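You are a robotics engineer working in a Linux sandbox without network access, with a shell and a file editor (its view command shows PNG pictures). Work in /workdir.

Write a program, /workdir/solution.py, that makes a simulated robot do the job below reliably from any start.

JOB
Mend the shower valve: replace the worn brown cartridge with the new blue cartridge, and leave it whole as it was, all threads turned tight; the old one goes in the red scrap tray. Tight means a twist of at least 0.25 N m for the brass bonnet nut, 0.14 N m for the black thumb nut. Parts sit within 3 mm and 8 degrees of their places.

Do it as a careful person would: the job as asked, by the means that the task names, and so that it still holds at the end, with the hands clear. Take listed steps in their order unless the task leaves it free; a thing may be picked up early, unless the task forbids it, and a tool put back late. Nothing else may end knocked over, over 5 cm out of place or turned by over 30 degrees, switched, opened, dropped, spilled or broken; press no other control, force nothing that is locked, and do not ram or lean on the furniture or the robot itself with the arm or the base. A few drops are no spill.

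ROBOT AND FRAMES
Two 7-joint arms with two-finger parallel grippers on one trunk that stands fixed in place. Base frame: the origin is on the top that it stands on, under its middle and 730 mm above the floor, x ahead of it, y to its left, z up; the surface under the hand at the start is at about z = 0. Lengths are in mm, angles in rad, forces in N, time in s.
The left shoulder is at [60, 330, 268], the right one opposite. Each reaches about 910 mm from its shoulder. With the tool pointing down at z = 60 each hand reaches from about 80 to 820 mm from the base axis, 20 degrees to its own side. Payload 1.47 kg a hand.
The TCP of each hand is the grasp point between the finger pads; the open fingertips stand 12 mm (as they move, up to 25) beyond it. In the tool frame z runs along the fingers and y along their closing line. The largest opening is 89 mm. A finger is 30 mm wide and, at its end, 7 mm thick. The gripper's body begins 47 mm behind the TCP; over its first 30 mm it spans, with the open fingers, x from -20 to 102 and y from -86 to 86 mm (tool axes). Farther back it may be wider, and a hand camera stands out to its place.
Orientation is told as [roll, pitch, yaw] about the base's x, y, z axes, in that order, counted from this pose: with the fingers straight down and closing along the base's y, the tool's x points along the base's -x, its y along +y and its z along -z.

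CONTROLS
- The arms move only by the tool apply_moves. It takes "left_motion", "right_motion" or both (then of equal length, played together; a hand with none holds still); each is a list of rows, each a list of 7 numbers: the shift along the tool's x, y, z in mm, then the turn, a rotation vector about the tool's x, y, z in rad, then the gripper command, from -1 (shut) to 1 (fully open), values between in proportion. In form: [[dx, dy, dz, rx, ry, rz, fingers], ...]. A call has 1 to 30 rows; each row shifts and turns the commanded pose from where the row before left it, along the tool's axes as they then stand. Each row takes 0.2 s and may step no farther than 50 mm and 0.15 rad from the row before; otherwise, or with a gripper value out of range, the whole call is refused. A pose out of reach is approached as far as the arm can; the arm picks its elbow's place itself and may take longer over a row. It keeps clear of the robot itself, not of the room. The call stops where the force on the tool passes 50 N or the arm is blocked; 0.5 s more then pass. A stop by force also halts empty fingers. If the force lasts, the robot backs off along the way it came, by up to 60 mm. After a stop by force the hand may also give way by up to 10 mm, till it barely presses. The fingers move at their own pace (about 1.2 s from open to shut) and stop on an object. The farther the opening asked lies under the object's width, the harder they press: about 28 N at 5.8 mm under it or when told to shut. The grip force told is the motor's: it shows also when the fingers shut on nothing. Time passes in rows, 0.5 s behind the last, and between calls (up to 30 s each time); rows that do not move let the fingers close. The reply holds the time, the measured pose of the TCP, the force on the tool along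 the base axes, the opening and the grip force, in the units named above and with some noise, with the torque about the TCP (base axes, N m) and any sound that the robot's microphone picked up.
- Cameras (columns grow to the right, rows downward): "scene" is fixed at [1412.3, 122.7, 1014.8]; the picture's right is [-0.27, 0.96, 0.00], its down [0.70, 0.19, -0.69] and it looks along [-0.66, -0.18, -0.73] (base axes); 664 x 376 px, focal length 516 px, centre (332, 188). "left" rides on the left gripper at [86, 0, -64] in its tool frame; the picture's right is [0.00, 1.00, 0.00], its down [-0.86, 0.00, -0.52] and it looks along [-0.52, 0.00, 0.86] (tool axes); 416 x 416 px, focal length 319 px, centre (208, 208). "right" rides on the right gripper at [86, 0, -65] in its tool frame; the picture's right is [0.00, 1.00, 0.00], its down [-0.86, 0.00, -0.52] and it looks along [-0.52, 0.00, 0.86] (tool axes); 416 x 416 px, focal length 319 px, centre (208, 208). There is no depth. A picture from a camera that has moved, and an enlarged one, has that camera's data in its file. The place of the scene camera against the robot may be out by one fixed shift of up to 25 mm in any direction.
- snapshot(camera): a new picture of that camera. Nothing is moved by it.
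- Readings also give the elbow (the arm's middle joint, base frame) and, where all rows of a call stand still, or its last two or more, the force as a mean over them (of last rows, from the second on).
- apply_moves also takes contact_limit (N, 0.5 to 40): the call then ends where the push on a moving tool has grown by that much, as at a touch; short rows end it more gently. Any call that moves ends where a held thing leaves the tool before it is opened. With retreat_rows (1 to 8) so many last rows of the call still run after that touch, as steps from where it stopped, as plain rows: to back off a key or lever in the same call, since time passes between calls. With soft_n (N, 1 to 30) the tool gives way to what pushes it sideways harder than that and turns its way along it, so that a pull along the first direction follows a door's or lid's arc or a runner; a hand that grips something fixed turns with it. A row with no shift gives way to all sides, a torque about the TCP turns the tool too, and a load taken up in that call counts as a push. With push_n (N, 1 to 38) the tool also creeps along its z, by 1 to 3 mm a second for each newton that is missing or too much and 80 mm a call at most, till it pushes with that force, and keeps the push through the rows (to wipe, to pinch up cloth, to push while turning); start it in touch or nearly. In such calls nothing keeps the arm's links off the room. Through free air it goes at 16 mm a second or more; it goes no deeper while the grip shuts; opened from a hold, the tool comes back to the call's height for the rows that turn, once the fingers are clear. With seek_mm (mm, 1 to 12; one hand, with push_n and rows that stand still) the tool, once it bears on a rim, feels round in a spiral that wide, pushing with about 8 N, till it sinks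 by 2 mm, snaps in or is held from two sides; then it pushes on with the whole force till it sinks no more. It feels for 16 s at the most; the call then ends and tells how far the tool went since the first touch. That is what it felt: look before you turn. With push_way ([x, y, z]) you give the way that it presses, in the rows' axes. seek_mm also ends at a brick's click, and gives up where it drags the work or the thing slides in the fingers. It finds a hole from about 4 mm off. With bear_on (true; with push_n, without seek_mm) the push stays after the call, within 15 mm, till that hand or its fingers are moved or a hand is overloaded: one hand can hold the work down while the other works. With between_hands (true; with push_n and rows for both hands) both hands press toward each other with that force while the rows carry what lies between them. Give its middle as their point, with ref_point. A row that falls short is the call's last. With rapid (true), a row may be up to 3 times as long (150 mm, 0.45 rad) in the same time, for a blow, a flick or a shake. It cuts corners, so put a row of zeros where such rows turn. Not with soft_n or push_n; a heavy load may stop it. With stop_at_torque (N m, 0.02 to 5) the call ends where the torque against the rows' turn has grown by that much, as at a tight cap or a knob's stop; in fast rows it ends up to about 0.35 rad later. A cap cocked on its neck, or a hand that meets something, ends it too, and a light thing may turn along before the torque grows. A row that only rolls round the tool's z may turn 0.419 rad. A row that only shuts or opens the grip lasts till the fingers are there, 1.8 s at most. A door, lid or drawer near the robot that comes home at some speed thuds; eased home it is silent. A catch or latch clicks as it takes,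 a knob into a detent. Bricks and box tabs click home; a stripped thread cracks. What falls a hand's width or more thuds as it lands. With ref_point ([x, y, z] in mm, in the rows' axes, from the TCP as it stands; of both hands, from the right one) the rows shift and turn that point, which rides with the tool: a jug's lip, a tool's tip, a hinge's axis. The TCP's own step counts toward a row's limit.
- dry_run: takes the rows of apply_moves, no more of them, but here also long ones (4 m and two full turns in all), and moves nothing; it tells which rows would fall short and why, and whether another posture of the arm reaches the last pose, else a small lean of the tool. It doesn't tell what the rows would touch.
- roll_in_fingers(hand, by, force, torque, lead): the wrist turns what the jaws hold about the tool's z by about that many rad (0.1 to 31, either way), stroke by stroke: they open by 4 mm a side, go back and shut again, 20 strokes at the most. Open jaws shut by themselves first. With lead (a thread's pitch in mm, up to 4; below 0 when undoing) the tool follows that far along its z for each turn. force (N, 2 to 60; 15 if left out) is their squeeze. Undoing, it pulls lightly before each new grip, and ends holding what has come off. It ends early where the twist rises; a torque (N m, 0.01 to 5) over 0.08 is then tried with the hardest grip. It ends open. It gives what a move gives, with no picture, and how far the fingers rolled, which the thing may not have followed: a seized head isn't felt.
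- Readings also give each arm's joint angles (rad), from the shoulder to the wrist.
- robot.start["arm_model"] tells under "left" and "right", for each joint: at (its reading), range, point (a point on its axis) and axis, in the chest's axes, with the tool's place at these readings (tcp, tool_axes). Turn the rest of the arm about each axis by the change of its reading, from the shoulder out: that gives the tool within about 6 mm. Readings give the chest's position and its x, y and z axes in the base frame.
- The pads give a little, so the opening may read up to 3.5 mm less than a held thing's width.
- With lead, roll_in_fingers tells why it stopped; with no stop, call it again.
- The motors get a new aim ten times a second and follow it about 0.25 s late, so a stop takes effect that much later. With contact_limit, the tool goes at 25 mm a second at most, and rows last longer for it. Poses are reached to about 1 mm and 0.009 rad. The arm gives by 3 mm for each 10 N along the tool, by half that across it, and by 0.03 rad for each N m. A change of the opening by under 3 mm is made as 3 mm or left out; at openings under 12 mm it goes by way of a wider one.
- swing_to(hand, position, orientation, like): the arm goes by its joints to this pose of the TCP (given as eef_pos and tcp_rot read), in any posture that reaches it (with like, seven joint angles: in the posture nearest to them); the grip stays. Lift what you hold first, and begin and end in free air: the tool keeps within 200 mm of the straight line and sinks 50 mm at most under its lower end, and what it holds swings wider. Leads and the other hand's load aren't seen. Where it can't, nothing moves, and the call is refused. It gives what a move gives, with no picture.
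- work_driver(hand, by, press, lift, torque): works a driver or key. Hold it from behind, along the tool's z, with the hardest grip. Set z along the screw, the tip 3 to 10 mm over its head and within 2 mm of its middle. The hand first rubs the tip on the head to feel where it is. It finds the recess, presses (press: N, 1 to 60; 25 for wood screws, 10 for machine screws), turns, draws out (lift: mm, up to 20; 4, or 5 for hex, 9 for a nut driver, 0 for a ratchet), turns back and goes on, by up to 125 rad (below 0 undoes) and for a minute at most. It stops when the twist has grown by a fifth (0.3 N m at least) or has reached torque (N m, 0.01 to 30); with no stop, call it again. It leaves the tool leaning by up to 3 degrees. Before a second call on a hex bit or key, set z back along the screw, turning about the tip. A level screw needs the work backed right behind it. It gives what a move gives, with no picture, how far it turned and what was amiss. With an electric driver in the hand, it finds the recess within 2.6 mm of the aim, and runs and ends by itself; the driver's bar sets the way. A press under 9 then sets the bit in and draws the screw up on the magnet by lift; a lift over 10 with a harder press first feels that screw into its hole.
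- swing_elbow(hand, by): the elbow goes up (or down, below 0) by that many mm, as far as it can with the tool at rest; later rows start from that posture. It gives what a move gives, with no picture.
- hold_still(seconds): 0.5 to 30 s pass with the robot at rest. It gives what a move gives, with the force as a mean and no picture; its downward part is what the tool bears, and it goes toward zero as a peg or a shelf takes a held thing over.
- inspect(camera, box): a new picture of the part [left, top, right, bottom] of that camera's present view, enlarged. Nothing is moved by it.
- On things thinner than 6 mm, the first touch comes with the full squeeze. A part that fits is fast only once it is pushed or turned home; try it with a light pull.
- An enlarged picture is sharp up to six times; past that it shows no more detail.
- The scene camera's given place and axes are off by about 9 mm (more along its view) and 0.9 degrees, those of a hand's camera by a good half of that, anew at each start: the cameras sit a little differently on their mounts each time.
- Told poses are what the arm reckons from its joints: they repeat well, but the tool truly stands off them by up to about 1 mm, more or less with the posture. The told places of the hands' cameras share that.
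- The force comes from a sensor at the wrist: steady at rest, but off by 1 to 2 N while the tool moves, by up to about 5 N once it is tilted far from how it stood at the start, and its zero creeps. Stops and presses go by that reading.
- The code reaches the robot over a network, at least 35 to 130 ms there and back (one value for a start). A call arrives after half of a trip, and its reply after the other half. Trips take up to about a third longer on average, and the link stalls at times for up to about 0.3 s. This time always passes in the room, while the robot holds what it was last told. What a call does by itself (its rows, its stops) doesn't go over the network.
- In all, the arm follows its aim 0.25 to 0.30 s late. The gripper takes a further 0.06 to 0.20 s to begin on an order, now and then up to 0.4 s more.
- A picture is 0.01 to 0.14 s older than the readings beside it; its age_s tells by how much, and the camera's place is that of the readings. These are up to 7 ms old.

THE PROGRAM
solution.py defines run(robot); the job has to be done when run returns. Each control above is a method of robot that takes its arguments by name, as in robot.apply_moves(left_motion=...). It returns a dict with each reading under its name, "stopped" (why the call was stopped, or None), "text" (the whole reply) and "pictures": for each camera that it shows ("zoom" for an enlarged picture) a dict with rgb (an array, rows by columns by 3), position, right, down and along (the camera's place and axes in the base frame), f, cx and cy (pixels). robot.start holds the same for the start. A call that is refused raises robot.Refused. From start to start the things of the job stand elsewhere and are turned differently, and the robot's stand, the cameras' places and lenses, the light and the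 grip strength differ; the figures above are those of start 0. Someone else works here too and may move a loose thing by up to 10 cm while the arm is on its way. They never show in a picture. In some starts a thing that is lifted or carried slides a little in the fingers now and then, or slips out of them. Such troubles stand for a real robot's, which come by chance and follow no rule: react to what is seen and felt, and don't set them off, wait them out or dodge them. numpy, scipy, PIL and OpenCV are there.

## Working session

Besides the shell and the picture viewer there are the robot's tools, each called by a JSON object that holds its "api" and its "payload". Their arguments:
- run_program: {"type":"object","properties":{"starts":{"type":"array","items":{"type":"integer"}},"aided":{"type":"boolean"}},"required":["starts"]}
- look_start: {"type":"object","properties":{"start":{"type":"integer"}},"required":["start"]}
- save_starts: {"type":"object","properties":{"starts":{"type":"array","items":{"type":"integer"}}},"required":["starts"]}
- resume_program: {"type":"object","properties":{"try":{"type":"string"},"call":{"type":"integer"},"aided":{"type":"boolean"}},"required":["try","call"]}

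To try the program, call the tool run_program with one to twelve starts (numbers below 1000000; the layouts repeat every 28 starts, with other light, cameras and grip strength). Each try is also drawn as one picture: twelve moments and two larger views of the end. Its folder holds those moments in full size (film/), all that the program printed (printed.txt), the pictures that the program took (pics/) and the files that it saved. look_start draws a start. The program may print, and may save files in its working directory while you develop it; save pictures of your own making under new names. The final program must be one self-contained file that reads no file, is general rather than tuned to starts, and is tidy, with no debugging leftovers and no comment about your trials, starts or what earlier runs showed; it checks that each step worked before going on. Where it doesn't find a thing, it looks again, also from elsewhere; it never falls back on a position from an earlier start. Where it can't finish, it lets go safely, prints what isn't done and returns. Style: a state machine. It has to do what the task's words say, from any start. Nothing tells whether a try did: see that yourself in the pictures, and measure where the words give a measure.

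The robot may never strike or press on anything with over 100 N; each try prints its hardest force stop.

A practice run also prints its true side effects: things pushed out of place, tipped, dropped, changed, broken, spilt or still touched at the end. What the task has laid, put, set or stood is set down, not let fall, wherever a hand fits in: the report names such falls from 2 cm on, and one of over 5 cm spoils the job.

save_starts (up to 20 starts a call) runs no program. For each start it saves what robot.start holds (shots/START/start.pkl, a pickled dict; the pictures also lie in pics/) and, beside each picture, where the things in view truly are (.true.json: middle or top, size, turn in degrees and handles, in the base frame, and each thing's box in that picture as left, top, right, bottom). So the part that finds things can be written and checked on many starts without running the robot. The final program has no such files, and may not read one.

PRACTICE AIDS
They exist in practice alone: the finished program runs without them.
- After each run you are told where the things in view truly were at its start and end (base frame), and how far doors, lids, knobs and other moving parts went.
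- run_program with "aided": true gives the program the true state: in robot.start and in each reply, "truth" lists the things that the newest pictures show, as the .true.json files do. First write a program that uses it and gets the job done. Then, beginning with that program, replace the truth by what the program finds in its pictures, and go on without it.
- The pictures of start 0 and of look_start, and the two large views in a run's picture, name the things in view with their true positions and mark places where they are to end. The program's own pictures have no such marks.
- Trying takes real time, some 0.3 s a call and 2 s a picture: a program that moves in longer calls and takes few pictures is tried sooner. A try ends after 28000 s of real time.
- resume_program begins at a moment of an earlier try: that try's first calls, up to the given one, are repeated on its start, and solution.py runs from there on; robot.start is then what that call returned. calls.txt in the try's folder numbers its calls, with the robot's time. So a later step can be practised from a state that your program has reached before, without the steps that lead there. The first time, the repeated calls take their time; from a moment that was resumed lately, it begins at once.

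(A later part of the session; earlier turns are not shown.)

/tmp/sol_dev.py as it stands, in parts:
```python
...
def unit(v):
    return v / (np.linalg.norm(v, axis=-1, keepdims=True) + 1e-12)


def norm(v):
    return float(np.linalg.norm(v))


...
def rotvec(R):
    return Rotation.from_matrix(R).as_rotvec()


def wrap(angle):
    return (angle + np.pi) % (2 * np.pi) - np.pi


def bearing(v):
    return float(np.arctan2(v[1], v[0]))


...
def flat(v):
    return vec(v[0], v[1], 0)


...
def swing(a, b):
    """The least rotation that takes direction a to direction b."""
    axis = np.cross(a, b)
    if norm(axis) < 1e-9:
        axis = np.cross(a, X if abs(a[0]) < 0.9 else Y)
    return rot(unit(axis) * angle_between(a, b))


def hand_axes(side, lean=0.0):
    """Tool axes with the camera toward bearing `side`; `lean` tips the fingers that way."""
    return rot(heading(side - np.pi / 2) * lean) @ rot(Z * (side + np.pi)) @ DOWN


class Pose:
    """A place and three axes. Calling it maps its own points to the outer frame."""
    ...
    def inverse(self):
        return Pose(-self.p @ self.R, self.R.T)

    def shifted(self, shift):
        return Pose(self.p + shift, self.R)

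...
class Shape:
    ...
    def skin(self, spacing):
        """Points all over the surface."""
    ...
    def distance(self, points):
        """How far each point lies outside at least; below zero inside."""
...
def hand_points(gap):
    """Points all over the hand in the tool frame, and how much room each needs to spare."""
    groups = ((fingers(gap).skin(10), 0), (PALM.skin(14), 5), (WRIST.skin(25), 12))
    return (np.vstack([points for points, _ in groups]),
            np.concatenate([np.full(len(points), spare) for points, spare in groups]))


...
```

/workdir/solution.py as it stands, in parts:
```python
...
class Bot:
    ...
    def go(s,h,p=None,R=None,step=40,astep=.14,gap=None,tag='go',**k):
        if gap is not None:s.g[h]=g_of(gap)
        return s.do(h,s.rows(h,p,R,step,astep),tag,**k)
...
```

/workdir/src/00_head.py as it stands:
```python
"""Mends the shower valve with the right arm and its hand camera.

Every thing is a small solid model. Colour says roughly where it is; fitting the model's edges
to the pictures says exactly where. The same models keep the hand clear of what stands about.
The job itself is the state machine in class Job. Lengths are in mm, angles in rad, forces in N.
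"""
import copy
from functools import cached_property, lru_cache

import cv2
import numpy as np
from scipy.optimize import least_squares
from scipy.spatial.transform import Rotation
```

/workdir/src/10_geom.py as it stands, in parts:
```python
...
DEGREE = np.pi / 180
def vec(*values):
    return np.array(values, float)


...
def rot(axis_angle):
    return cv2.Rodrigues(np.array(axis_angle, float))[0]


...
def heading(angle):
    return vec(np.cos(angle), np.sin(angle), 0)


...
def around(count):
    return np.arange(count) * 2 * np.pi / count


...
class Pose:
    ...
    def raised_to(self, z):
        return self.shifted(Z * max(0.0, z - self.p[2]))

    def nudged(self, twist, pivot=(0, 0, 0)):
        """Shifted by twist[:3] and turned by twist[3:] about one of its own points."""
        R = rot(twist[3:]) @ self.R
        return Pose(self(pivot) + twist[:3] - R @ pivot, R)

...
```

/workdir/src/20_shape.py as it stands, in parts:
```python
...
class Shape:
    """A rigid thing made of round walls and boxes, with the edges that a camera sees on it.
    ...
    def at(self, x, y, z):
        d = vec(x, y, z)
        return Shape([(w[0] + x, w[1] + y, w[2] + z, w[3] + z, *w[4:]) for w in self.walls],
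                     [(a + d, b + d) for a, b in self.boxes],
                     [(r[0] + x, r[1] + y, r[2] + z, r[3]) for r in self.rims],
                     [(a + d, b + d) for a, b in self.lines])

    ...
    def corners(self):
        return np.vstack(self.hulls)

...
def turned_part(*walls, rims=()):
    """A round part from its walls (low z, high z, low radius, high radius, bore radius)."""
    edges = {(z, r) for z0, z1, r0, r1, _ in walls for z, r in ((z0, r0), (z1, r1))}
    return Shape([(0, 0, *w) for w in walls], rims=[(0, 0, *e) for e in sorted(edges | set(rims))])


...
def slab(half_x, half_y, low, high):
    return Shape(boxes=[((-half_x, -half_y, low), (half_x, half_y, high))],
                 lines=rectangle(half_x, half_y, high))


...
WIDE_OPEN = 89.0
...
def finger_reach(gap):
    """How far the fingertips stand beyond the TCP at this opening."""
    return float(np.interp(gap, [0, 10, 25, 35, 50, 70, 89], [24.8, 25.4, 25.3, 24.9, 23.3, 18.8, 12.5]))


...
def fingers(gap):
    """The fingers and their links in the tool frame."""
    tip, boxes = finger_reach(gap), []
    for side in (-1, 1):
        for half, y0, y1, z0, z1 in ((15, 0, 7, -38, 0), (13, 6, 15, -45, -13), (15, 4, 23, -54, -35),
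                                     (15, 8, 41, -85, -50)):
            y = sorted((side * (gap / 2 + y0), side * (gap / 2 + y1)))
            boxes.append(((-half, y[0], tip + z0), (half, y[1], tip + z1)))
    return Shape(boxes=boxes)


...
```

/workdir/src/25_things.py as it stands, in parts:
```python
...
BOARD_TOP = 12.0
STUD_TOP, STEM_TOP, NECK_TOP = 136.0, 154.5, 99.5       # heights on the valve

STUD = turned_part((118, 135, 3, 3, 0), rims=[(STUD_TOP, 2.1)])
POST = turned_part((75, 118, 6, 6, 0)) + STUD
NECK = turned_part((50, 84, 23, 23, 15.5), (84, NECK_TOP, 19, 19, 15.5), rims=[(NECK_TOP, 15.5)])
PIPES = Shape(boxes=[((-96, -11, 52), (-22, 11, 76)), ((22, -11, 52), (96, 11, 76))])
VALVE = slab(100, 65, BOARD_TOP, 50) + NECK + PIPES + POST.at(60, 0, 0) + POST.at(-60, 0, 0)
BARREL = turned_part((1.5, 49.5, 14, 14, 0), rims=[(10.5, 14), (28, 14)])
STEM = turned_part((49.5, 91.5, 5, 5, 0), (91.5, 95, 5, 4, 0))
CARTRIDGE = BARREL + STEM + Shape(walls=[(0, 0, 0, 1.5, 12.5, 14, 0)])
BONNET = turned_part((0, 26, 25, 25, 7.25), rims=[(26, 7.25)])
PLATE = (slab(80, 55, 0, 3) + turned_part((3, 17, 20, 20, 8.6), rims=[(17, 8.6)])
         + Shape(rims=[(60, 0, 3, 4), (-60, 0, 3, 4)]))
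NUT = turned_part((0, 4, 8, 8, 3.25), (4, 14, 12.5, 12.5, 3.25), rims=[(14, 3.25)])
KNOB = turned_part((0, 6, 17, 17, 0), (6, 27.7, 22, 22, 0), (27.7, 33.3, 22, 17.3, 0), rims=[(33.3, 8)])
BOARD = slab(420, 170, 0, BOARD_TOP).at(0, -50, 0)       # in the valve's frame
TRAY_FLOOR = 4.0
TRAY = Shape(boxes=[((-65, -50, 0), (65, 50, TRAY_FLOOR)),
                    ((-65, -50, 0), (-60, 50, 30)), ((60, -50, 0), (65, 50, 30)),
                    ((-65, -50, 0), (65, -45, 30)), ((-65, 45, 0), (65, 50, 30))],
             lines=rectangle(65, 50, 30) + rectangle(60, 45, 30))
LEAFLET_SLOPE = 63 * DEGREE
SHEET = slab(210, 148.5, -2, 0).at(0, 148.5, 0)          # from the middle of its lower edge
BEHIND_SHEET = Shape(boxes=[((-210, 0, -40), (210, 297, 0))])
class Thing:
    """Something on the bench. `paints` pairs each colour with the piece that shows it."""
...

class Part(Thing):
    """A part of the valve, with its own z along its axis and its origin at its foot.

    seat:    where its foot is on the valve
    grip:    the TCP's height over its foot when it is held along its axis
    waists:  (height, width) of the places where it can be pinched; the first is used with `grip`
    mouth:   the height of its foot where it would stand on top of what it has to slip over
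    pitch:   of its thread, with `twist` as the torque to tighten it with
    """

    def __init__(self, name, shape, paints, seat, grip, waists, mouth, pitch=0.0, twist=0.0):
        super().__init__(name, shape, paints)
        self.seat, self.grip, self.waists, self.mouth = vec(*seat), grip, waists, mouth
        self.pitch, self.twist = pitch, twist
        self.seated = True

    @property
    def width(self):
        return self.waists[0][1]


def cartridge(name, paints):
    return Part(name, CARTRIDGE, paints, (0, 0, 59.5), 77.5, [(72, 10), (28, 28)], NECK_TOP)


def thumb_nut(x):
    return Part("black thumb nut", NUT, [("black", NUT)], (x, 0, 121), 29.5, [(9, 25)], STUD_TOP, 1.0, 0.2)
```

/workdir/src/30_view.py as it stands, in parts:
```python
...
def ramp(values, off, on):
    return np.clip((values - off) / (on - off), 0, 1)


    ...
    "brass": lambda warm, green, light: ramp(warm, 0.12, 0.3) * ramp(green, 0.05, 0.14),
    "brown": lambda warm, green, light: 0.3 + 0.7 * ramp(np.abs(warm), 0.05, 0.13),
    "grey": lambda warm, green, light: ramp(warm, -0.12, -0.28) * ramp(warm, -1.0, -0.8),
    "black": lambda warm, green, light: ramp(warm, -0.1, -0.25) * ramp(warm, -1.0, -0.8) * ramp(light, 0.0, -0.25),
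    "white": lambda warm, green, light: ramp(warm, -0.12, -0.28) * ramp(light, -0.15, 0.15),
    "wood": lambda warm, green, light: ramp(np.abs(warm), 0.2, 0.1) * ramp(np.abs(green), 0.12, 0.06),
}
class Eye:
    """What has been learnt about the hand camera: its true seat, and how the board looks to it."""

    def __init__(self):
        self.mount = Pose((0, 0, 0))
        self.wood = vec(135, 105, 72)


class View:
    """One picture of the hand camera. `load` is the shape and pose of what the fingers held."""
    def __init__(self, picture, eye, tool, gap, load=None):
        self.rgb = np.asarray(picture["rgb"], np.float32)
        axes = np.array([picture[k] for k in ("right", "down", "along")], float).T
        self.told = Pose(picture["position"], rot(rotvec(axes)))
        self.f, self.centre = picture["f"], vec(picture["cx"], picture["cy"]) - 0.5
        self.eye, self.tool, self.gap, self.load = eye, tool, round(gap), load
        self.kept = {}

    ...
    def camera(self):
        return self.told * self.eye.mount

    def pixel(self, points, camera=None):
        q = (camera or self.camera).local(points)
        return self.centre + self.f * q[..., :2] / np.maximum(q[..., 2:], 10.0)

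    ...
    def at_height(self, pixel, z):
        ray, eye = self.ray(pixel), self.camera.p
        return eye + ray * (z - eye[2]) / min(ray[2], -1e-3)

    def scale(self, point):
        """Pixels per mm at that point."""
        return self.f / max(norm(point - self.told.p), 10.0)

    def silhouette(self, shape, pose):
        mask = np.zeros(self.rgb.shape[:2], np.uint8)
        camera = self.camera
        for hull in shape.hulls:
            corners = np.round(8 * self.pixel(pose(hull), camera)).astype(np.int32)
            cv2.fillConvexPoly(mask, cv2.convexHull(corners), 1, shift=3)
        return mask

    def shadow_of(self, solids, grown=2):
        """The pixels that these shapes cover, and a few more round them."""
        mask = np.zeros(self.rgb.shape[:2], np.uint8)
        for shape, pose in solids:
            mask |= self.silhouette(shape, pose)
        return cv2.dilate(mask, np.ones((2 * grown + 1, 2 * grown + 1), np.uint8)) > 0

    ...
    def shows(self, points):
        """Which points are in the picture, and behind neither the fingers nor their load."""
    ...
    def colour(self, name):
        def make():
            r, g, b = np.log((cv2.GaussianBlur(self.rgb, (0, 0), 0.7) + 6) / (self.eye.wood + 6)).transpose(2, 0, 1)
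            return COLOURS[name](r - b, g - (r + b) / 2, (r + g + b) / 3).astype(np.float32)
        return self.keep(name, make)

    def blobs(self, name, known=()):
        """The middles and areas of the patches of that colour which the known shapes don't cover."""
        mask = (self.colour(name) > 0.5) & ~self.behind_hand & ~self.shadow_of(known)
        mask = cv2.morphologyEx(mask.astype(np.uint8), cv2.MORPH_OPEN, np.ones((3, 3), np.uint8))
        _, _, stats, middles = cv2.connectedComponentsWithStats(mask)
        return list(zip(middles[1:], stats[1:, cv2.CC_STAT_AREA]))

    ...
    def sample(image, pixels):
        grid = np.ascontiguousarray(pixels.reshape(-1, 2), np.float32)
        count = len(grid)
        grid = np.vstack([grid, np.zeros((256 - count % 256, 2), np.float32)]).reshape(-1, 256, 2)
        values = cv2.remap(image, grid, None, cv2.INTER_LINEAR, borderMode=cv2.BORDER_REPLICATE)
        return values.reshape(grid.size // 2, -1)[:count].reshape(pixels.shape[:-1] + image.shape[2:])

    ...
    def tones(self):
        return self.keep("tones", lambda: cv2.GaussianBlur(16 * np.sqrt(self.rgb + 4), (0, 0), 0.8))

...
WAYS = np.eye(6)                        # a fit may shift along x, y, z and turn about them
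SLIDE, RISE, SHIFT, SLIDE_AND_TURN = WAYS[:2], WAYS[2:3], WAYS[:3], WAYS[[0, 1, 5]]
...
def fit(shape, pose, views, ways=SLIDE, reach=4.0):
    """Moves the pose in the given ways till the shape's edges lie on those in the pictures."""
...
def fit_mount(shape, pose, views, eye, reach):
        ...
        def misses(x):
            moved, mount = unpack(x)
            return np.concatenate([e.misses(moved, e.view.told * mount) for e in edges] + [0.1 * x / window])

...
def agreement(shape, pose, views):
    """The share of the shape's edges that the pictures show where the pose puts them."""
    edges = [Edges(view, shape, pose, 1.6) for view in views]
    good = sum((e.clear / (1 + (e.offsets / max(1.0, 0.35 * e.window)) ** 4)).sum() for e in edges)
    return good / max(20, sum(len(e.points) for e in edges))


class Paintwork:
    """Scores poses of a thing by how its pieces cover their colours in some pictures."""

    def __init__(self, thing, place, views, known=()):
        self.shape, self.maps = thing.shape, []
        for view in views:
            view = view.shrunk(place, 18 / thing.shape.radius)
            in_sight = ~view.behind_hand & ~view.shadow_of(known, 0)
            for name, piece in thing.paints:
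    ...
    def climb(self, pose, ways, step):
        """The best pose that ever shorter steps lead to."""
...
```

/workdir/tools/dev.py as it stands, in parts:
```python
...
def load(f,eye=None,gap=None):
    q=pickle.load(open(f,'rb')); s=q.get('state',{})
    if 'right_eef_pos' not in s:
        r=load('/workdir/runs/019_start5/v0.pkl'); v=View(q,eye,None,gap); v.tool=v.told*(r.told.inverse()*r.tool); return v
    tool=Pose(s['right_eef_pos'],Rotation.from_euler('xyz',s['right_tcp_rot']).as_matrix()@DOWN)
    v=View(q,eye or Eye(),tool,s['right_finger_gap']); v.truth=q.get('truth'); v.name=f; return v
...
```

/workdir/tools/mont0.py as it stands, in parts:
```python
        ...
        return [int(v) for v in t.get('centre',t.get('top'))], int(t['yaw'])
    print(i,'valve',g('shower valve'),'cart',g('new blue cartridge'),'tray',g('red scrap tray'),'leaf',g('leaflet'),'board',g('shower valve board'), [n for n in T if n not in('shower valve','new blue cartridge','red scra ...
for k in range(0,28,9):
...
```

```bash
cd /workdir; python - <<'E'
s=open('src/30_view.py').read()
s=s.replace('''    def __init__(self):
        self.mount = Pose((0, 0, 0))
        self.wood = vec(135, 105, 72)
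''','''    def __init__(self, picture, tool):
        axes = np.array([picture[k] for k in ("right", "down", "along")], float).T
        self.mount = tool.inverse() * Pose(picture["position"], rot(rotvec(axes)))
        self.f, self.centre = picture["f"], vec(picture["cx"], picture["cy"])
        self.wood = vec(135, 105, 72)
''')
s=s.replace('''        axes = np.array([picture[k] for k in ("right", "down", "along")], float).T
        self.told = Pose(picture["position"], rot(rotvec(axes)))
''','')
s=s.replace("return self.told * self.eye.mount","return self.tool * self.eye.mount").replace("norm(point - self.told.p)","norm(point - self.camera.p)").replace("e.view.told * mount","e.view.tool * mount")
s=s.replace('''    "white": lambda warm, green, light: ramp(warm, -0.12, -0.28) * ramp(light, -0.15, 0.15),
''','''    "white": lambda warm, green, light: ramp(warm, -0.12, -0.28) * ramp(light, 0.1, 0.4),
    "paper": lambda warm, green, light: 0.25 + 0.75 * ramp(warm, -0.08, -0.22) * ramp(light, -0.3, 0.0),
''')
s=s.replace('''class Paintwork:''','''def best_fit(shape, starts, views, ways, reach, enough=0.75):
    """The best of the fits from several starting poses, and its agreement."""
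    best = (None, -1.0)
    for start in starts:
        pose = fit(shape, start, views, ways, reach)
        best = max(best, (pose, agreement(shape, pose, views)), key=lambda found: found[1])
        if best[1] > enough:
            break
    return best


class Paintwork:''')
open('src/30_view.py','w').write(s)
E
cat > src/40_arm.py <<'E'
# ---------------------------------------------------------------- the arm

class Setback(Exception):
    """A step has not worked; the message says how."""


class Dropped(Setback):
    """What the fingers held has slipped out."""


def attitude(pose):
    """A tool pose's lean from straight down (a rotation vector) and its camera's bearing."""
    lean = swing(-Z, pose.axis)
    return rotvec(lean), bearing(lean.T @ pose.R[:, 0])


def line(start, goal, step=45.0, roll=None):
    """Poses a row apart from start to goal. `roll` says which way round the camera goes."""
    (lean0, side0), (lean1, side1) = attitude(start), attitude(goal)
    roll = wrap(side1 - side0) if roll is None else roll
    count = int(np.ceil(max(norm(goal.p - start.p) / step, (abs(roll) + norm(lean1 - lean0)) / 0.14, 1)))
    return [Pose(start.p + t * (goal.p - start.p), rot(lean0 + t * (lean1 - lean0)) @ hand_axes(side0 + t * roll))
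            for t in np.arange(1, count + 1) / count]


class Arm:
    """One arm: its readings, the pose it was last sent to, and moves made of rows."""

    WRIST_LENGTH, WRIST_OFFSET, SPAN, ROLL_RANGE = 247.0, 76.0, 648.0, 2.45

    def __init__(self, robot, side):
        self.robot, self.side = robot, side
        self.shoulder = vec(*robot.start["chest position"]) + robot.start["arm_model"][side]["point"][0]
        self.held_width = None
        self.read(robot.start)
        self.aim, self.opening, self.idle_force = self.pose, self.gap, self.reading

    def read(self, reply):
        self.text, side = reply["text"], self.side
        turn = Rotation.from_euler("xyz", reply[side + "_tcp_rot"]).as_matrix()
        self.pose = Pose(reply[side + "_eef_pos"], turn @ DOWN)
        self.reading = vec(*reply[side + "_wrist_force"])
        self.gap, self.last_joint = reply[side + "_finger_gap"], reply[side + "_joint angles"][6]
        whole = not reply["stopped"] and "out of reach" not in self.text
        if not whole:
            self.aim = self.pose
        if self.held_width and (self.gap < self.held_width - 6 or "left the tool" in self.text):
            self.held_width = None
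            raise Dropped("it slipped out of the fingers")
        return whole

    @property
    def force(self):
        return self.reading - self.idle_force

    def azimuth(self, point):
        return bearing(point - self.shoulder)

    def roll_of(self, pose):
        """How far the camera is turned from pointing away from the shoulder."""
        return wrap(attitude(pose)[1] - self.azimuth(pose((0, 0, -self.WRIST_LENGTH))))

    def roll_to(self, goal):
        """The turn of the camera that leads to the goal without passing the last joint's stop."""
        now = wrap(self.roll_of(self.aim) + self.last_joint) - self.last_joint
        rough = self.roll_of(goal) - now
        return rough + wrap(attitude(goal)[1] - attitude(self.aim)[1] - rough)

    def reaches(self, pose, spare=6.0):
        wrist = pose((0, 0, -self.WRIST_LENGTH)) - self.shoulder
        span = np.hypot(wrist @ pose.axis, norm(np.cross(wrist, pose.axis)) - self.WRIST_OFFSET)
        return (span < self.SPAN - spare and norm(wrist[:2]) > 220 and abs(self.roll_of(pose)) < self.ROLL_RANGE)

    def rows(self, path):
        grip = float(np.clip(2 * self.opening / WIDE_OPEN - 1, -1, 1))
        return [[*map(float, a.local(b.p)), *map(float, rotvec(a.R.T @ b.R)), grip]
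                for a, b in zip([self.aim] + path, path)]

    def could_follow(self, path):
        rows = self.rows(path[::-int(np.ceil(len(path) / 30))][::-1])
        return "would fall short" not in self.robot.dry_run(**{self.side + "_motion": rows})["text"]

    def play(self, path, **options):
        """Sends the tool through the poses, a row each. Tells whether nothing stopped it."""
        for first in range(0, len(path), 30):
            rows = self.rows(path[first:first + 30])
            self.aim = path[first:first + 30][-1]
            if not self.read(self.robot.apply_moves(**{self.side + "_motion": rows}, **options)):
                return False
        return True

    def fly(self, path):
        """A move through free air."""
        goal = path[-1]
        if not self.play(path):
            raise Setback("the arm did not get where it was sent")
        self.idle_force = self.reading
        if norm(self.pose.p - goal.p) > 1.3 or norm(rotvec(self.pose.R.T @ goal.R)) > 0.013:
            self.aim = self.pose
            self.play(line(self.aim, goal))

    def feel(self, goal, limit=4.0):
        """A slow move that ends at a touch. Tells whether it went all the way."""
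        return self.play(line(self.aim, goal, 4.0), contact_limit=limit)

    def lean_on(self, depth):
        """One short step down, or up, that also gives way to any sideways force."""
        sideways = flat(self.force)
        self.play([self.aim.shifted(0.25 * sideways * (norm(sideways) > 1) - Z * depth)])

    def relax(self):
        """Moves till the tool neither pushes nor pulls."""
        for _ in range(6):
            if norm(self.force) < 2.5:
                break
            self.play([self.aim.shifted(self.force * (0.2, 0.2, 0.45))])
        self.aim = self.pose

    def set_fingers(self, opening):
        self.held_width, self.opening = None, opening
        self.play([self.aim])

    def roll_in_fingers(self, **how):
        self.held_width = None
        self.read(self.robot.roll_in_fingers(hand=self.side, **how))
        self.aim, self.opening = self.pose, self.gap

    def picture(self, box=None):
        if box is None:
            return self.robot.snapshot(camera=self.side)["pictures"][self.side]
        return self.robot.inspect(camera=self.side, box=box)["pictures"]["zoom"]


E
cat > src/50_bench.py <<'E'
# ---------------------------------------------------------------- the bench

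class Bench:
    """All the things, where they are known to be, and the room between them."""

    def __init__(self):
        self.board = Thing("board", BOARD)
        self.valve = Thing("valve", VALVE, [("brass", NECK + PIPES + POST.at(60, 0, 0) + POST.at(-60, 0, 0))])
        self.leaflet = Thing("leaflet", SHEET, [("paper", SHEET)], BEHIND_SHEET)
        self.tray = Thing("red scrap tray", TRAY, [("red", TRAY)])
        self.knob = Part("knob", KNOB, [("white", KNOB)], (0, 0, 139), 29, [(17, 44)], STEM_TOP)
        self.nuts = [thumb_nut(-60), thumb_nut(60)]
        self.plate = Part("cover plate", PLATE, [("grey", PLATE)], (0, 0, 118), 30, [(11, 40)], STUD_TOP)
        self.bonnet = Part("brass bonnet nut", BONNET, [("brass", BONNET)], (0, 0, 88), 30, [(13, 50)],
                           NECK_TOP, 1.5, 0.35)
        self.old = cartridge("worn cartridge", [("brass", STEM), ("brown", BARREL)])
        self.new = cartridge("new cartridge", [("blue", BARREL), ("brass", STEM)])
        self.new.seated = False
        self.parts = [self.knob, *self.nuts, self.plate, self.bonnet, self.old, self.new]

    def known(self, but=()):
        things = [self.valve, self.leaflet, self.tray, *self.parts]
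        return [thing for thing in things if thing.pose is not None and thing not in but]

    def assembly(self):
        """The valve's shape with all that is on it."""
        return sum((part.shape.at(*part.seat) for part in self.parts if part.seated), VALVE)

    def seat_of(self, part):
        return self.valve.pose * Pose(part.seat)

    def put_valve(self, pose):
        self.valve.pose = pose
        for part in self.parts:
            if part.seated:
                part.pose = self.seat_of(part)

    def over_floor(self, points):
        """The heights of points over the board or, beside it, over the table."""
        if self.board.pose is None:
            return points[:, 2] - BOARD_TOP
        return np.minimum(points[:, 2], BOARD.distance(self.board.pose.local(points)))

    def among_things(self, points, but=(), enough=40.0):
        """How far each point is from the nearest thing, if that is less than enough."""
        room = np.full(len(points), enough)
        for thing in self.known(but):
            local = thing.pose.local(points)
            near = np.linalg.norm(local - thing.solid.middle, axis=1) < thing.solid.radius + enough
            if near.any():
                room[near] = np.minimum(room[near], thing.solid.distance(local[near]))
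        return room

    def room(self, tool, gap, load=None, but=()):
        """The least room round the hand and its load (a part and its pose in the tool)."""
        points, spare = hand_points(round(gap))
        points = tool(points)
        room = (self.among_things(points, but, 55.0) - spare).min()
        if load:
            room = min(room, self.among_things((tool * load[1])(load[0].skin), but).min())
        return room

    def headroom(self, tool, gap):
        """The least room under the hand."""
        points, spare = hand_points(round(gap))
        return (self.over_floor(tool(points)) - spare).min()

    def from_board_edge(self, points):
        """How far inside the board's edge each point lies, seen from above."""
        low, high = BOARD.boxes[0]
        local = self.board.pose.local(points)
        return np.minimum(local - low, high - local)[..., :2].min(-1)

    def in_sight(self, eye, point, clear, but=()):
        """Whether nothing stands between the eye and a ball of that radius round the point."""
        steps = np.arange(clear, norm(eye - point), 3.0)[:, None]
        return self.among_things(point + steps * unit(eye - point), but).min() > 1

    def painted(self, colour, but=()):
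        """The shapes and poses of the known things that show this colour."""
        alike = {"black": ("black", "blue"), "grey": ("grey", "white", "black")}.get(colour, (colour,))
        return [(piece, thing.pose) for thing in self.known(but) for name, piece in thing.paints
                if name in alike or thing is self.leaflet]

    def bare_spots(self, views):
        """The spots of a grid on the board round which the pictures show nothing but wood."""
        grid = np.mgrid[-400:401:5.0, -200:101:5.0].transpose(1, 2, 0)
        points = self.board.pose(np.dstack([grid, np.full(grid.shape[:2], BOARD_TOP)]))
        bare = np.zeros(grid.shape[:2], bool)
        for view in views:
            grey = view.tones.mean(-1)
            busy = np.hypot(cv2.Sobel(grey, -1, 1, 0), cv2.Sobel(grey, -1, 0, 1)) > 40
            plain = (view.colour("wood") > 0.5) & ~busy & ~view.behind_hand
            plain &= ~view.shadow_of([(thing.solid, thing.pose) for thing in self.known()])
            plain[[0, -1]] = plain[:, [0, -1]] = False
            bare |= view.sample(plain.astype(np.float32), view.pixel(points)) > 0.5
        clearing = 5 * cv2.distanceTransform(np.pad(bare, 1).astype(np.uint8), cv2.DIST_L2, 5)[1:-1, 1:-1]
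        return points[::4, ::4].reshape(-1, 3), clearing[::4, ::4].ravel()


E
python - <<'E'
s=open('/workdir/src/25_things.py').read()
s=s.replace("        self.seated = True\n","        self.skin = shape.skin(8)\n        self.seated = True\n")
open('/workdir/src/25_things.py','w').write(s)
E
grep -n "would fall short" -r runs/*/printed.txt | head -3 | cut -c1-600; python - <<'E'
import pickle
st=pickle.load(open('/workdir/shots/5/start.pkl','rb')); print(st.keys()); print(st['text'][:300], st['stopped'])
E
grep -h "roll_in\|come off" runs/00*_start5/printed.txt | cut -c1-420 | head; grep -h "roll_in" runs/00*_start5/solution.py runs/01[0-6]_start5/solution.py | head -20
```

```text
runs/018_start19/printed.txt:1:{'stopped': None, 'text': 'right hand would fall short: row 2, 3 (row 2: joint 7 at its end (1 is at the shoulder); short by 53.0 mm and 0.401 rad; another posture of the arm reaches the last pose)', 'right hand would fall short': 'row 2, 3 (row 2: joint 7 at its end (1 is at the shoulder); short by 53.0 mm and 0.401 rad; another posture of the arm reaches the last pose)', 'pictures': {}}
runs/018_start22/printed.txt:1:{'stopped': None, 'text': 'right hand would fall short: row 2, 3 (row 2: joint 7 at its end (1 is at the shoulder); short by 33.0 mm and 0.244 rad; another posture of the arm reaches the last pose)', 'right hand would fall short': 'row 2, 3 (row 2: joint 7 at its end (1 is at the shoulder); short by 33.0 mm and 0.244 rad; another posture of the arm reaches the last pose)', 'pictures': {}}
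runs/018_start4/printed.txt:1:{'stopped': None, 'text': 'right hand would fall short: row 2, 3 (row 2: joint 7 at its end (1 is at the shoulder); short by 53.0 mm and 0.401 rad; another posture of the arm reaches the last pose)', 'right hand would fall short': 'row 2, 3 (row 2: joint 7 at its end (1 is at the shoulder); short by 53.0 mm and 0.401 rad; another posture of the arm reaches the last pose)', 'pictures': {}}
dict_keys(['stopped', 'text', 't', 'left_eef_pos', 'left_tcp_rot', 'left_wrist_force', 'left_moment', 'left_finger_gap', 'left_finger_force', 'left_joint angles', 'left_elbow', 'right_eef_pos', 'right_tcp_rot', 'right_wrist_force', 'right_moment', 'right_finger_gap', 'right_finger_force', 'right_joint angles', 'right_elbow', 'chest position', 'chest axes', 'pictures', 'arm_model'])
t: 0.0
left_eef_pos: [366.7, 137.7, 377.0]
left_tcp_rot: [0.0, -0.002, 0.0]
left_wrist_force: [0.0, -0.1, 0.0]
left_moment: [0.01, 0.0, 0.0]
left_finger_gap: 88.7
left_finger_force: 0.2
left_joint angles: [0.775, -0.384, -0.166, 1.988, -0.063, 1.532, -2.519]
left_elbow: [22.0, 380.0, 559.0]
right_ee None
roll_in_fingers t 124.1 [480.0, -149.3, 150.7] [0.005, -0.004, -1.834] F [0.0, 0.1, -0.1] M [-0.02, 0.01, 0.01] gap 37.1 0.0 j7 -0.929  ['fingers rolled: -6.283', 'strokes: 4']
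roll_in_fingers t 187.8 [480.0, -148.9, 153.1] [0.0, -0.005, -0.089] F [0.4, -0.2, -0.2] M [0.02, 0.05, 0.0] gap 35.4 0.1 j7 -2.641  ['fingers rolled: -14.312', 'strokes: 6']
roll_in_fingers t 261.8 [480.8, -149.1, 155.4] [0.012, 0.011, -0.085] F [-0.3, 0.1, -0.2] M [-0.02, -0.04, 0.0] gap 35.4 0.1 j7 -2.658  ['fingers rolled: -15.708', 'strokes: 6']
roll_in_fingers t 279.5 [479.6, -149.5, 161.6] [0.01, 0.011, -0.085] F [-0.2, 0.0, -0.5] M [-0.01, -0.02, 0.0] gap 23.1 28.3 j7 -2.66 STOP ['fingers rolled: -3.142', 'strokes: 2', 'stopped: it has come off its thread and is still held']
    b.call('roll_in_fingers',h,by=-6.28,force=30,lead=-1.0)
    b.call('roll_in_fingers',h,by=-30,force=30,lead=-1.0)
    r=b.call('roll_in_fingers',h,by=-6.28,force=30,lead=-1.0)
    b.call('roll_in_fingers',h,by=-30,force=30,lead=-1.0)
        r=b.call('roll_in_fingers',h,by=-30,force=30,lead=-1.0)
        r=b.call('roll_in_fingers',h,by=30,force=20,lead=1.5,torque=0.35)
```

```bash
cd /workdir; python - <<'E'
s=open('src/20_shape.py').read()
s=s.replace('''((15, 0, 7, -38, 0), (13, 6, 15, -45, -13), (15, 4, 23, -54, -35),
                                     (15, 8, 41, -85, -50))''','''((15, 0, 7, -38, 0), (12, 6, 14, -45, -15), (15, 4, 22, -54, -38),
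                                     (15, 8, 41, -85, -52))''')
open('src/20_shape.py','w').write(s)
s=open('src/25_things.py').read()
i=s.index('class Part(Thing)')
s=s[:i]+'''class Part(Thing):
    """A part of the valve, with its own z along its axis and its origin at its foot.

    seat:    where its foot is on the valve
    grip:    the TCP's height over its foot when it is held along its axis
    waists:  (height, width) of the places where it can be pinched; the first goes with `grip`
    guide:   the piece of the valve that it slips over or into, in the valve's frame
    pitch:   of its thread, if it has one, and `twist` the torque to tighten it with
    """

    def __init__(self, name, shape, paints, seat, grip, waists, guide, pitch=0.0, twist=0.0):
        super().__init__(name, shape, paints)
        self.seat, self.grip, self.waists, self.guide = vec(*seat), grip, waists, guide
        self.pitch, self.twist = pitch, twist
        self.width = waists[0][1]
        self.mouth = guide.corners[:, 2].max()
        self.round = not shape.boxes
        self.skin = shape.skin(8)
        self.seated = True


def cartridge(name, paints):
    return Part(name, CARTRIDGE, paints, (0, 0, CARTRIDGE_SEAT), 77.5, [(72, 10), (28, 28)], NECK)


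def thumb_nut(x):
    return Part("black thumb nut", NUT, [("black", NUT)], (x, 0, 121), 29.5, [(9, 25)], STUD.at(x, 0, 0), 1.0, 0.2)


'''
s=s.replace('''STUD_TOP, STEM_TOP, NECK_TOP = 136.0, 154.5, 99.5       # heights on the valve

STUD = turned_part((118, 135, 3, 3, 0), rims=[(STUD_TOP, 2.1)])
POST = turned_part((75, 118, 6, 6, 0)) + STUD
NECK = turned_part((50, 84, 23, 23, 15.5), (84, NECK_TOP, 19, 19, 15.5), rims=[(NECK_TOP, 15.5)])
''','''CARTRIDGE_SEAT = 59.5

STUD = turned_part((121, 135, 3, 3, 0), (135, 136, 3, 2, 0))
POST = turned_part((75, 118, 6, 6, 0)) + STUD
POSTS = POST.at(60, 0, 0) + POST.at(-60, 0, 0)
NECK = turned_part((50, 84, 23, 23, 15.5), (84, 99.5, 19, 19, 15.5), rims=[(99.5, 15.5)])
''').replace("PIPES + POST.at(60, 0, 0) + POST.at(-60, 0, 0)","PIPES + POSTS")
open('src/25_things.py','w').write(s)
s=open('src/50_bench.py').read()
s=s.replace("NECK + PIPES + POST.at(60, 0, 0) + POST.at(-60, 0, 0)","NECK + PIPES + POSTS").replace("[(17, 44)], STEM_TOP)","[(17, 44)],\n                         STEM.at(0, 0, CARTRIDGE_SEAT))").replace("STUD_TOP)","POSTS)").replace("NECK_TOP, 1.5","NECK, 1.5")
open('src/50_bench.py','w').write(s)
s=open('src/30_view.py').read()
s=s.replace('''0.3 + 0.7 * ramp(np.abs(warm), 0.05, 0.13),''','''(0.4 + 0.6 * ramp(warm, 0.04, 0.12)) * ramp(green, -0.3, -0.2),''')
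open('src/30_view.py','w').write(s)
E
cat > src/60_look.py <<'E'
# ---------------------------------------------------------------- moving about and finding things

class Scout:
    """The working arm as it moves clear of the things and finds them with its camera."""

    def __init__(self, robot, bench):
        self.arm, self.bench = Arm(robot, "right"), bench
        self.eye = Eye(robot.start["pictures"]["right"], self.arm.pose)
        self.front = 0.0                # the bearing from the valve away from the leaflet
        self.load = None                # the part in the fingers, and its pose in the tool
        self.spots = []

    # ---- moving

    def is_free(self, tool):
        gap = max(self.arm.gap, self.arm.opening)
        if self.load and self.bench.over_floor((tool * self.load[1])(self.load[0].skin)).min() < 15:
            return False
        return self.bench.room(tool, gap, self.load) > 18 and self.bench.headroom(tool, gap) > 12

    def drawn_in(self, tool):
        """The pose, brought toward the shoulder if it lies too far out."""
        inward = -heading(self.arm.azimuth(tool.p))
        nearer = (tool.shifted(inward * distance) for distance in range(0, 150, 10))
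        return next(filter(self.arm.reaches, nearer), tool)

    def route(self, goal):
        """Up, across and down to the goal, no higher than is needed to pass clear of everything."""
        start, roll = self.arm.aim, self.arm.roll_to(goal)
        for height in np.arange(min(start.p[2], goal.p[2]), 440, 15):
            up, over = [self.drawn_in(end.raised_to(height)) if height > end.p[2] else end for end in (start, goal)]
            path = line(up, over, 45, roll)
            if all(map(self.is_free, [up] + path[::-1])):
                break
        if up is not start:
            path = line(start, up, 25) + [up] + path
        if over is not goal:
            path = path + [over] + line(over, goal, 25)
        return path

    def travel(self, goal):
        self.arm.fly(self.route(goal))

    # ---- taking pictures

    def view(self, point=None, half=None, past_load=True):
        """A picture from where the hand is, enlarged to show `half` mm round the point."""
        arm, eye, box = self.arm, self.eye, None
        if half is not None:
            local = (arm.pose * eye.mount).local(point)
            size = max(35.0, half * eye.f / local[2])
            if size < 0.85 * eye.centre.min():
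                middle = np.clip(eye.centre + eye.f * local[:2] / local[2], size, 2 * eye.centre - size)
                box = [int(round(edge)) for edge in (*(middle - size), *(middle + size))]
        load = (self.load[0].shape, arm.pose * self.load[1]) if self.load and past_load else None
        return View(arm.picture(box), eye, arm.pose, arm.gap, load)

    def go_to_see(self, point, distance, side=None, size=30.0):
        """Brings the camera that far from the point, with a clear sight of it past the hand."""
        side = self.front if side is None else side
        sight = vec(-np.sin(9 * DEGREE), 0, np.cos(9 * DEGREE)) if self.load else self.eye.mount.axis
        outward = heading(self.arm.azimuth(point) - np.pi / 2)
        ways = [(turn, lean) for turn in wrap(around(12)) for lean in np.arange(0, 61, 15) * DEGREE]
        for turn, lean in sorted(ways, key=lambda way: abs(way[0]) + 2.5 * way[1]):
            R = rot(outward * lean) @ hand_axes(side + turn)
            tool = Pose(point - R @ (self.eye.mount.p + distance * sight), R)
            camera = tool(self.eye.mount.p)
            if (self.arm.reaches(tool, 15) and camera[2] - point[2] > 0.55 * distance and self.is_free(tool)
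                    and self.bench.in_sight(camera, point, size)):
                return self.travel(tool)
        raise Setback("there is no place to look from")

    def look(self, point, distance, half=None, side=None, size=30.0):
        self.go_to_see(point, distance, side, size)
        return self.view(point, half)

    def overview(self, point, height, roll):
        """A picture from high over the point, with the camera turned so far from outward."""
        self.travel(self.drawn_in(Pose(flat(point) + Z * height, hand_axes(self.arm.azimuth(point) + roll))))
        return self.view()

    # ---- the first look round

    def spot_valve(self, view):
        """The pose of the whole valve, told by its two black nuts on the grey plate, or None."""
        bench = self.bench
        nuts = sum((nut.shape.at(*nut.seat) for nut in bench.nuts), Shape())
        face = PLATE.at(*bench.plate.seat)
        thing = Thing("face", face + nuts, [("grey", face), ("black", nuts)])
        dots = []
        for pixel, area in view.blobs("black"):
            point = view.at_height(pixel, 133)
            if 120 < area / view.scale(point) ** 2 < 1000 and norm(point - self.arm.shoulder) < 900:
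                dots.append(point)
        found = []
        for a, b in [(a, b) for i, a in enumerate(dots) for b in dots[:i] if abs(norm(a - b) - 120) < 18]:
            paint = Paintwork(thing, a, [view])
            pose = paint.climb(Pose(flat(a + b) / 2, rot(Z * bearing(a - b))), SLIDE_AND_TURN, 4)
            found.append((paint.share(pose), pose))
        share, pose = max(found, key=lambda item: item[0], default=(0, None))
        return pose if share > 0.5 else None

    def learn_wood(self, views):
        ring = self.bench.valve.pose([r * heading(a) + Z * BOARD_TOP for r in (140, 180) for a in around(30)])
        colours = np.vstack([view.sample(view.rgb, view.pixel(ring[view.shows(ring)])) for view in views])
        warmth = np.log((colours[:, 0] + 6) / (colours[:, 2] + 6))
        wood = colours[(warmth > 0.35) & (warmth < 0.9)]
        if len(wood) > 10:
            self.eye.wood = np.median(wood, axis=0)
        for view in views:
            view.kept.clear()

    def spot_leaflet(self, views):
        """The leaflet stands on one of the valve's long sides and faces it."""
        bench, found = self.bench, []
        leaflet = bench.leaflet
        paint = Paintwork(leaflet, bench.valve.place, views, [(bench.assembly(), bench.valve.pose)])
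        for turn in (0, np.pi):
            starts = [bench.valve.pose * Pose((0, 0, 0), rot(Z * (turn + yaw)))
                      * Pose((0, away, 0), rot(X * LEAFLET_SLOPE))
                      for yaw in (-0.5, -0.25, 0, 0.25, 0.5) for away in (90, 130, 170, 210, 260)]
            pose = paint.climb(max(starts, key=paint.score), SLIDE_AND_TURN, 20)
            tipped = paint.climb(pose, WAYS, 20)
            found += [best_fit(SHEET, [pose], views, SLIDE_AND_TURN, 25), best_fit(SHEET, [tipped], views, WAYS, 25)]
        pose, agreed = max(found, key=lambda item: item[1])
        if agreed < 0.25:
            raise Setback("the leaflet is not to be seen")
        leaflet.pose = pose

    def survey(self, attempt):
        """Finds the valve, the board and the leaflet, and learns how the camera truly sits."""
        bench, arm = self.bench, self.arm
        stands = [(400, 37), (400, 0), (400, 70), (540, 25), (400, -40)]
        for radius, angle in stands[attempt % len(stands):] + stands[:attempt % len(stands)]:
            views = [self.overview(arm.shoulder + radius * heading(angle * DEGREE), 400, 135 * DEGREE)]
            pose = self.spot_valve(views[0])
            if pose is not None:
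                break
        else:
            raise Setback("the valve is not to be seen")
        views += [self.overview(pose.p, 370, roll * DEGREE) for roll in (135, 45, -45, -135)]
        face = sum((part.shape.at(*part.seat) for part in (bench.plate, *bench.nuts, bench.knob)), Shape())
        pose = fit_mount(face, pose, views, self.eye, 16)
        if agreement(face, pose, views) < 0.4:
            raise Setback("what looked like the valve is not")
        bench.put_valve(pose)
        self.learn_wood(views)
        self.spot_leaflet(views)
        if pose.local(bench.leaflet.place)[1] < 0:
            pose = pose * Pose((0, 0, 0), rot(Z * np.pi))
        bench.put_valve(pose)
        self.front = bearing(-pose.R[:, 1])
        near = [self.look(pose((0, 0, 130)), distance, None, self.front + turn * DEGREE, 60)
                for turn, distance in ((0, 175), (90, 190), (180, 175))]
        bench.put_valve(fit_mount(face, pose, views + near, self.eye, 3))
        if agreement(face, bench.valve.pose, near) < 0.45:
            raise Setback("the pictures of the valve disagree")
        self.search_tray(views)
        self.search(bench.new, views)
        bench.board.pose = bench.valve.pose
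        self.spots = bench.bare_spots(views)

    # ---- finding things

    def wide_views(self, first):
        """Pictures of the whole bench, one at a time, beginning with the place given."""
        valve = self.bench.valve.pose
        places = [valve((x, y, BOARD_TOP)) for x in (-300, 0, 300) for y in (-110, 120)]
        places = [flat(first) + Z * BOARD_TOP] + sorted(places, key=lambda place: norm(place - first))
        for turn in (0, np.pi, np.pi / 2):
            for place in places[:7 if turn < 2 else 3]:
                try:
                    yield self.look(place, 400, None, self.front + turn, 140)
                except Dropped:
                    raise
                except Setback:
                    continue

    def sightings(self, thing, view):
        """The pixels of the patches that might be the thing, the likeliest first."""
        name, piece = thing.paints[0]
        usual = np.prod(np.sort(np.ptp(piece.corners, axis=0))[1:])
        found = []
        for pixel, area in view.blobs(name, self.bench.painted(name, [thing])):
            point = view.at_height(pixel, 30)
            size = area / view.scale(point) ** 2 / usual
            along, across, _ = self.bench.valve.pose.local(point)
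            if 0.15 < size < 3.5 and abs(along) < 520 and -270 < across < 400:
                found.append((abs(np.log(size)), pixel))
        return [pixel for _, pixel in sorted(found, key=lambda item: item[0])]

    def fit_tray(self, point, views):
        tray = self.bench.tray
        paint = Paintwork(tray, point, views)
        starts = [Pose(flat(point) + Z * BOARD_TOP, rot(Z * yaw)) for yaw in around(8)[:4]]
        pose = max((paint.climb(start, SLIDE_AND_TURN, 8) for start in starts), key=paint.score)
        pose = fit(TRAY, pose, views, SLIDE_AND_TURN, 4)
        if paint.share(pose) < 0.5 or agreement(TRAY, pose, views) < 0.3:
            return False
        tray.pose = pose
        return True

    def search_tray(self, views=()):
        tray = self.bench.tray
        last = (tray if tray.pose is not None else self.bench.valve).place
        for view in chain(views, self.wide_views(last)):
            for pixel in self.sightings(tray, view):
                if self.fit_tray(view.at_height(pixel, 30), list(views) if view in views else [view]):
                    return
        raise Setback("the tray is not to be seen")

    def locate_tray(self):
        place = self.bench.tray.place
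        if not self.fit_tray(place, [self.look(place, 360, 130, size=90)]):
            self.search_tray()
            place = self.bench.tray.place
            self.fit_tray(place, [self.look(place, 360, 130, size=90)])

    def recognise(self, part, point, views):
        """The part's pose, whichever way up it lies near the point, or None."""
        name, piece = part.paints[0]
        paint = Paintwork(part, point, views, self.bench.painted(name, [part]))
        if part.round:
            turns = [rot(heading(yaw) * tilt * DEGREE) for tilt, count in ((0, 1), (50, 8), (90, 12), (180, 1))
                     for yaw in around(count)]
        else:
            turns = [rot(Z * yaw) for yaw in around(12)[:6]]
        step = part.shape.radius / 6
        poses = [paint.climb(Pose(point - R @ piece.middle, R), SHIFT, step) for R in turns]
        poses = [paint.climb(pose, WAYS, step) for pose in sorted(poses, key=paint.score)[-4:]]
        poses += [pose.nudged(np.r_[0, 0, 0, np.pi * pose.R[:, 0]], part.shape.middle) for pose in poses]
        pose, agreed = best_fit(part.shape, poses, views, WAYS, 3, enough=1)
        lowest = pose(part.shape.corners)[:, 2].min()
        if agreed < 0.4 or paint.share(pose) < 0.2 or not -6 < lowest < 165:
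            return None
        if pose.tilt < 4 * DEGREE:
            pose = pose.nudged(np.r_[0, 0, 0, rotvec(swing(pose.axis, Z))], part.shape.middle)
        return pose

    def examine(self, part, view, pixel):
        """Looks at a patch from two more sides. Gives the part's pose if that is what it is."""
        side, radius = attitude(view.tool)[1], part.shape.radius
        point, ray = view.at_height(pixel, 45), view.ray(pixel)
        second = self.look(point, 260 + radius, 90 + radius, side + np.pi / 2, 45)
        meetings = [meeting(view.camera.p, ray, second.camera.p, second.ray(other))
                    for other in self.sightings(part, second)]
        miss, point = min((m for m in meetings if -10 < m[1][2] < 190), key=lambda m: m[0], default=(99, point))
        if miss > 10 + radius / 2:
            return None
        views = [self.look(point, 170 + radius, 25 + radius, attitude(second.tool)[1] + turn, radius)
                 for turn in (0, -100 * DEGREE)]
        return self.recognise(part, point, views)

    def search(self, part, views=(), last=None):
        part.pose, ruled_out = None, []
        for view in chain(views, self.wide_views(self.bench.valve.place if last is None else last)):
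            for pixel in self.sightings(part, view)[:3]:
                point = view.at_height(pixel, 30)
                if sum(norm(point - other) < 30 for other in ruled_out) < 2:
                    part.pose = self.examine(part, view, pixel)
                    if part.pose is not None:
                        return
                    ruled_out.append(point)
        raise Setback("it is not to be seen")

    def confirm(self, part):
        """Looks at the part where it is thought to be. Tells whether it is there."""
        shape, pose, radius = part.shape, part.pose, part.shape.radius
        view = self.look(part.place, 175 + radius, 18 + radius, size=radius)
        ways = SLIDE if part.round and pose.tilt < 0.05 else SLIDE_AND_TURN
        paint = Paintwork(part, part.place, [view], self.bench.painted(part.paints[0][0], [part]))
        pose, agreed = best_fit(shape, [pose, paint.climb(pose, ways, 3)], [view], ways, 3)
        if agreed < 0.45 or paint.share(pose) < 0.2:
            return False
        part.pose = pose
        return True

    def locate(self, part, last):
        if part.pose is None or not self.confirm(part):
            self.search(part, last=last if part.pose is None else part.place)

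    def locate_valve(self, side=None):
        """Finds the valve anew. Gives the picture that shows it."""
        bench, shape = self.bench, self.bench.assembly()
        for turn in (0, 60 * DEGREE, -60 * DEGREE):
            pose = bench.valve.pose
            view = self.look(pose((0, 0, 115)), 225, 100, (self.front if side is None else side) + turn, 70)
            pose, agreed = best_fit(shape, [pose], [view], SLIDE_AND_TURN, 5)
            if agreed > 0.4:
                bench.put_valve(pose)
                return view
            wide = self.look(bench.valve.place, 380, None, size=120)
            shifts = sorted((vec(x, y, 0) for x in range(-105, 106, 15) for y in range(-105, 106, 15)), key=norm)
            pose, agreed = best_fit(shape, map(bench.valve.pose.shifted, shifts), [wide], SLIDE_AND_TURN, 10, 0.55)
            if agreed > 0.35:
                bench.put_valve(pose)
        raise Setback("the valve is not to be made out")


E
cat >> src/10_geom.py <<'E'
def meeting(start, way, other_start, other_way):
    """How near two lines pass each other, and the point between them there."""
    along = np.linalg.lstsq(np.c_[way, -other_way], other_start - start, rcond=None)[0]
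    a, b = start + along[0] * way, other_start + along[1] * other_way
    return norm(a - b), (a + b) / 2


E
sed -i 's/^from functools import cached_property, lru_cache/from functools import cached_property, lru_cache\nfrom itertools import chain/' src/00_head.py
cat > src/70_hand.py <<'E'
# ---------------------------------------------------------------- handling parts

class Hold:
    """A way to take a part: the tool's pose, the width it shuts on and how far it opens for it."""

    def __init__(self, tool, width, opening, cost):
        self.tool, self.width, self.opening, self.cost = tool, width, opening, cost


class Fitter(Scout):
    """The working arm as it takes, carries, turns and presses parts."""

    PUSH = 37.0

    def __init__(self, robot, bench):
        super().__init__(robot, bench)
        self.failed = []                # tool poses that have led to setbacks

    def dislike(self, tool):
        """The cost of a tool pose for its lean, for its camera's side and for past setbacks."""
        lean, side = attitude(tool)
        again = sum(norm(tool.p - other.p) < 25 and norm(rotvec(tool.R.T @ other.R)) < 0.4 for other in self.failed)
        return norm(lean) + 0.3 * abs(wrap(side - self.front)) + 2 * again

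    # ---- choosing holds and places

    def rate(self, part, tool, width):
        """The hold with the tool at this pose, or None if the hand cannot be there."""
        arm, bench = self.arm, self.bench
        shut = part.pose.local(tool(hand_points(width + 3)[0]))
        if (not (arm.reaches(tool) and arm.reaches(tool.shifted(60 * Z))) or bench.headroom(tool, width) < 1
                or part.shape.distance(shut).min() < 0.5):
            return None
        for opening in (width + 15, width + 7):
            room = bench.room(tool, opening, but=[part])
            if room > 1.5:
                cost = self.dislike(tool) + 4 / min(room, 15) + (opening < width + 10)
                return Hold(tool, width, opening, cost)
        return None

    def holds_along(self, part):
        """Holds with the tool along the part's axis, as it has to be held on the valve."""
        if part.pose.tilt > 40 * DEGREE:
            return []
        turn = swing(Z, part.pose.axis)
        sides = self.front + around(12) if part.round else bearing(part.pose.R[:, 1]) + around(12)
        holds = [self.rate(part, Pose(part.pose((0, 0, part.grip)), turn @ hand_axes(side)), part.width)
                 for side in sides]
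        return sorted(filter(None, holds), key=lambda hold: hold.cost)

    def holds_across(self, part):
        """Holds with the fingers closing level and square to the part's axis, at any lean."""
        axis, holds = part.pose.axis, []
        sides = self.front + around(12) if norm(flat(axis)) < 0.15 else bearing(axis) + around(2)
        for side, lean, (height, width) in product(sides, np.arange(-40, 71, 10) * DEGREE, part.waists):
            R = hand_axes(side, lean)
            for depth in (13, 9, 5):
                tool = Pose(part.pose((0, 0, height)) - R[:, 2] * (finger_reach(width) - depth), R)
                hold = self.rate(part, tool, width)
                if hold:
                    hold.cost += 0.1 * (13 - depth)
                    holds.append(hold)
                    break
        return sorted(holds, key=lambda hold: hold.cost)

    def backed_off(self, part, tool, opening):
        """The tool drawn back along its axis till the fingers are clear of the part."""
        tips = fingers(round(opening)).corners * (1, 0, 1)
        for distance in range(10, 130, 5):
            back = tool.shifted(-distance * tool.axis)
            if back.local(part.pose(part.skin))[:, 2].min() > tips[:, 2].max() + 8 or distance >= 70:
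                return back

    def can_approach(self, part, hold):
        hover = self.backed_off(part, hold.tool, hold.opening)
        way_in = line(hover.shifted(60 * Z), hover, 20) + line(hover, hold.tool, 10)
        return (all(self.bench.room(pose, hold.opening, but=[part]) > 1 for pose in way_in)
                and self.arm.could_follow(self.route(hover) + [hold.tool]))

    def first_hold(self, part, holds):
        return next((hold for hold in holds[:8] if self.can_approach(part, hold)), None)

    def free_spots(self, part):
        """Bare spots on the board that leave room round the part, the handiest first."""
        bench, (points, clearing) = self.bench, self.spots
        size = np.linalg.norm(part.shape.corners[:, :2], axis=1).max()
        room = bench.among_things(points + 10 * Z, [part], size + 60) - size
        inset = bench.from_board_edge(points) - size
        good = (clearing > 0.7 * size + 8) & (room > 12) & (inset > 0)
        cost = (np.linalg.norm(points - flat(bench.valve.place), axis=1) + 3 * np.maximum(45 - room, 0)
                + 2 * np.maximum(70 - inset, 0))
        for loose in set(bench.known([part])) & {bench.tray, bench.new}:
            cost += np.maximum(220 - np.linalg.norm(points - flat(loose.place), axis=1), 0)
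        return points[good][np.argsort(cost[good])]

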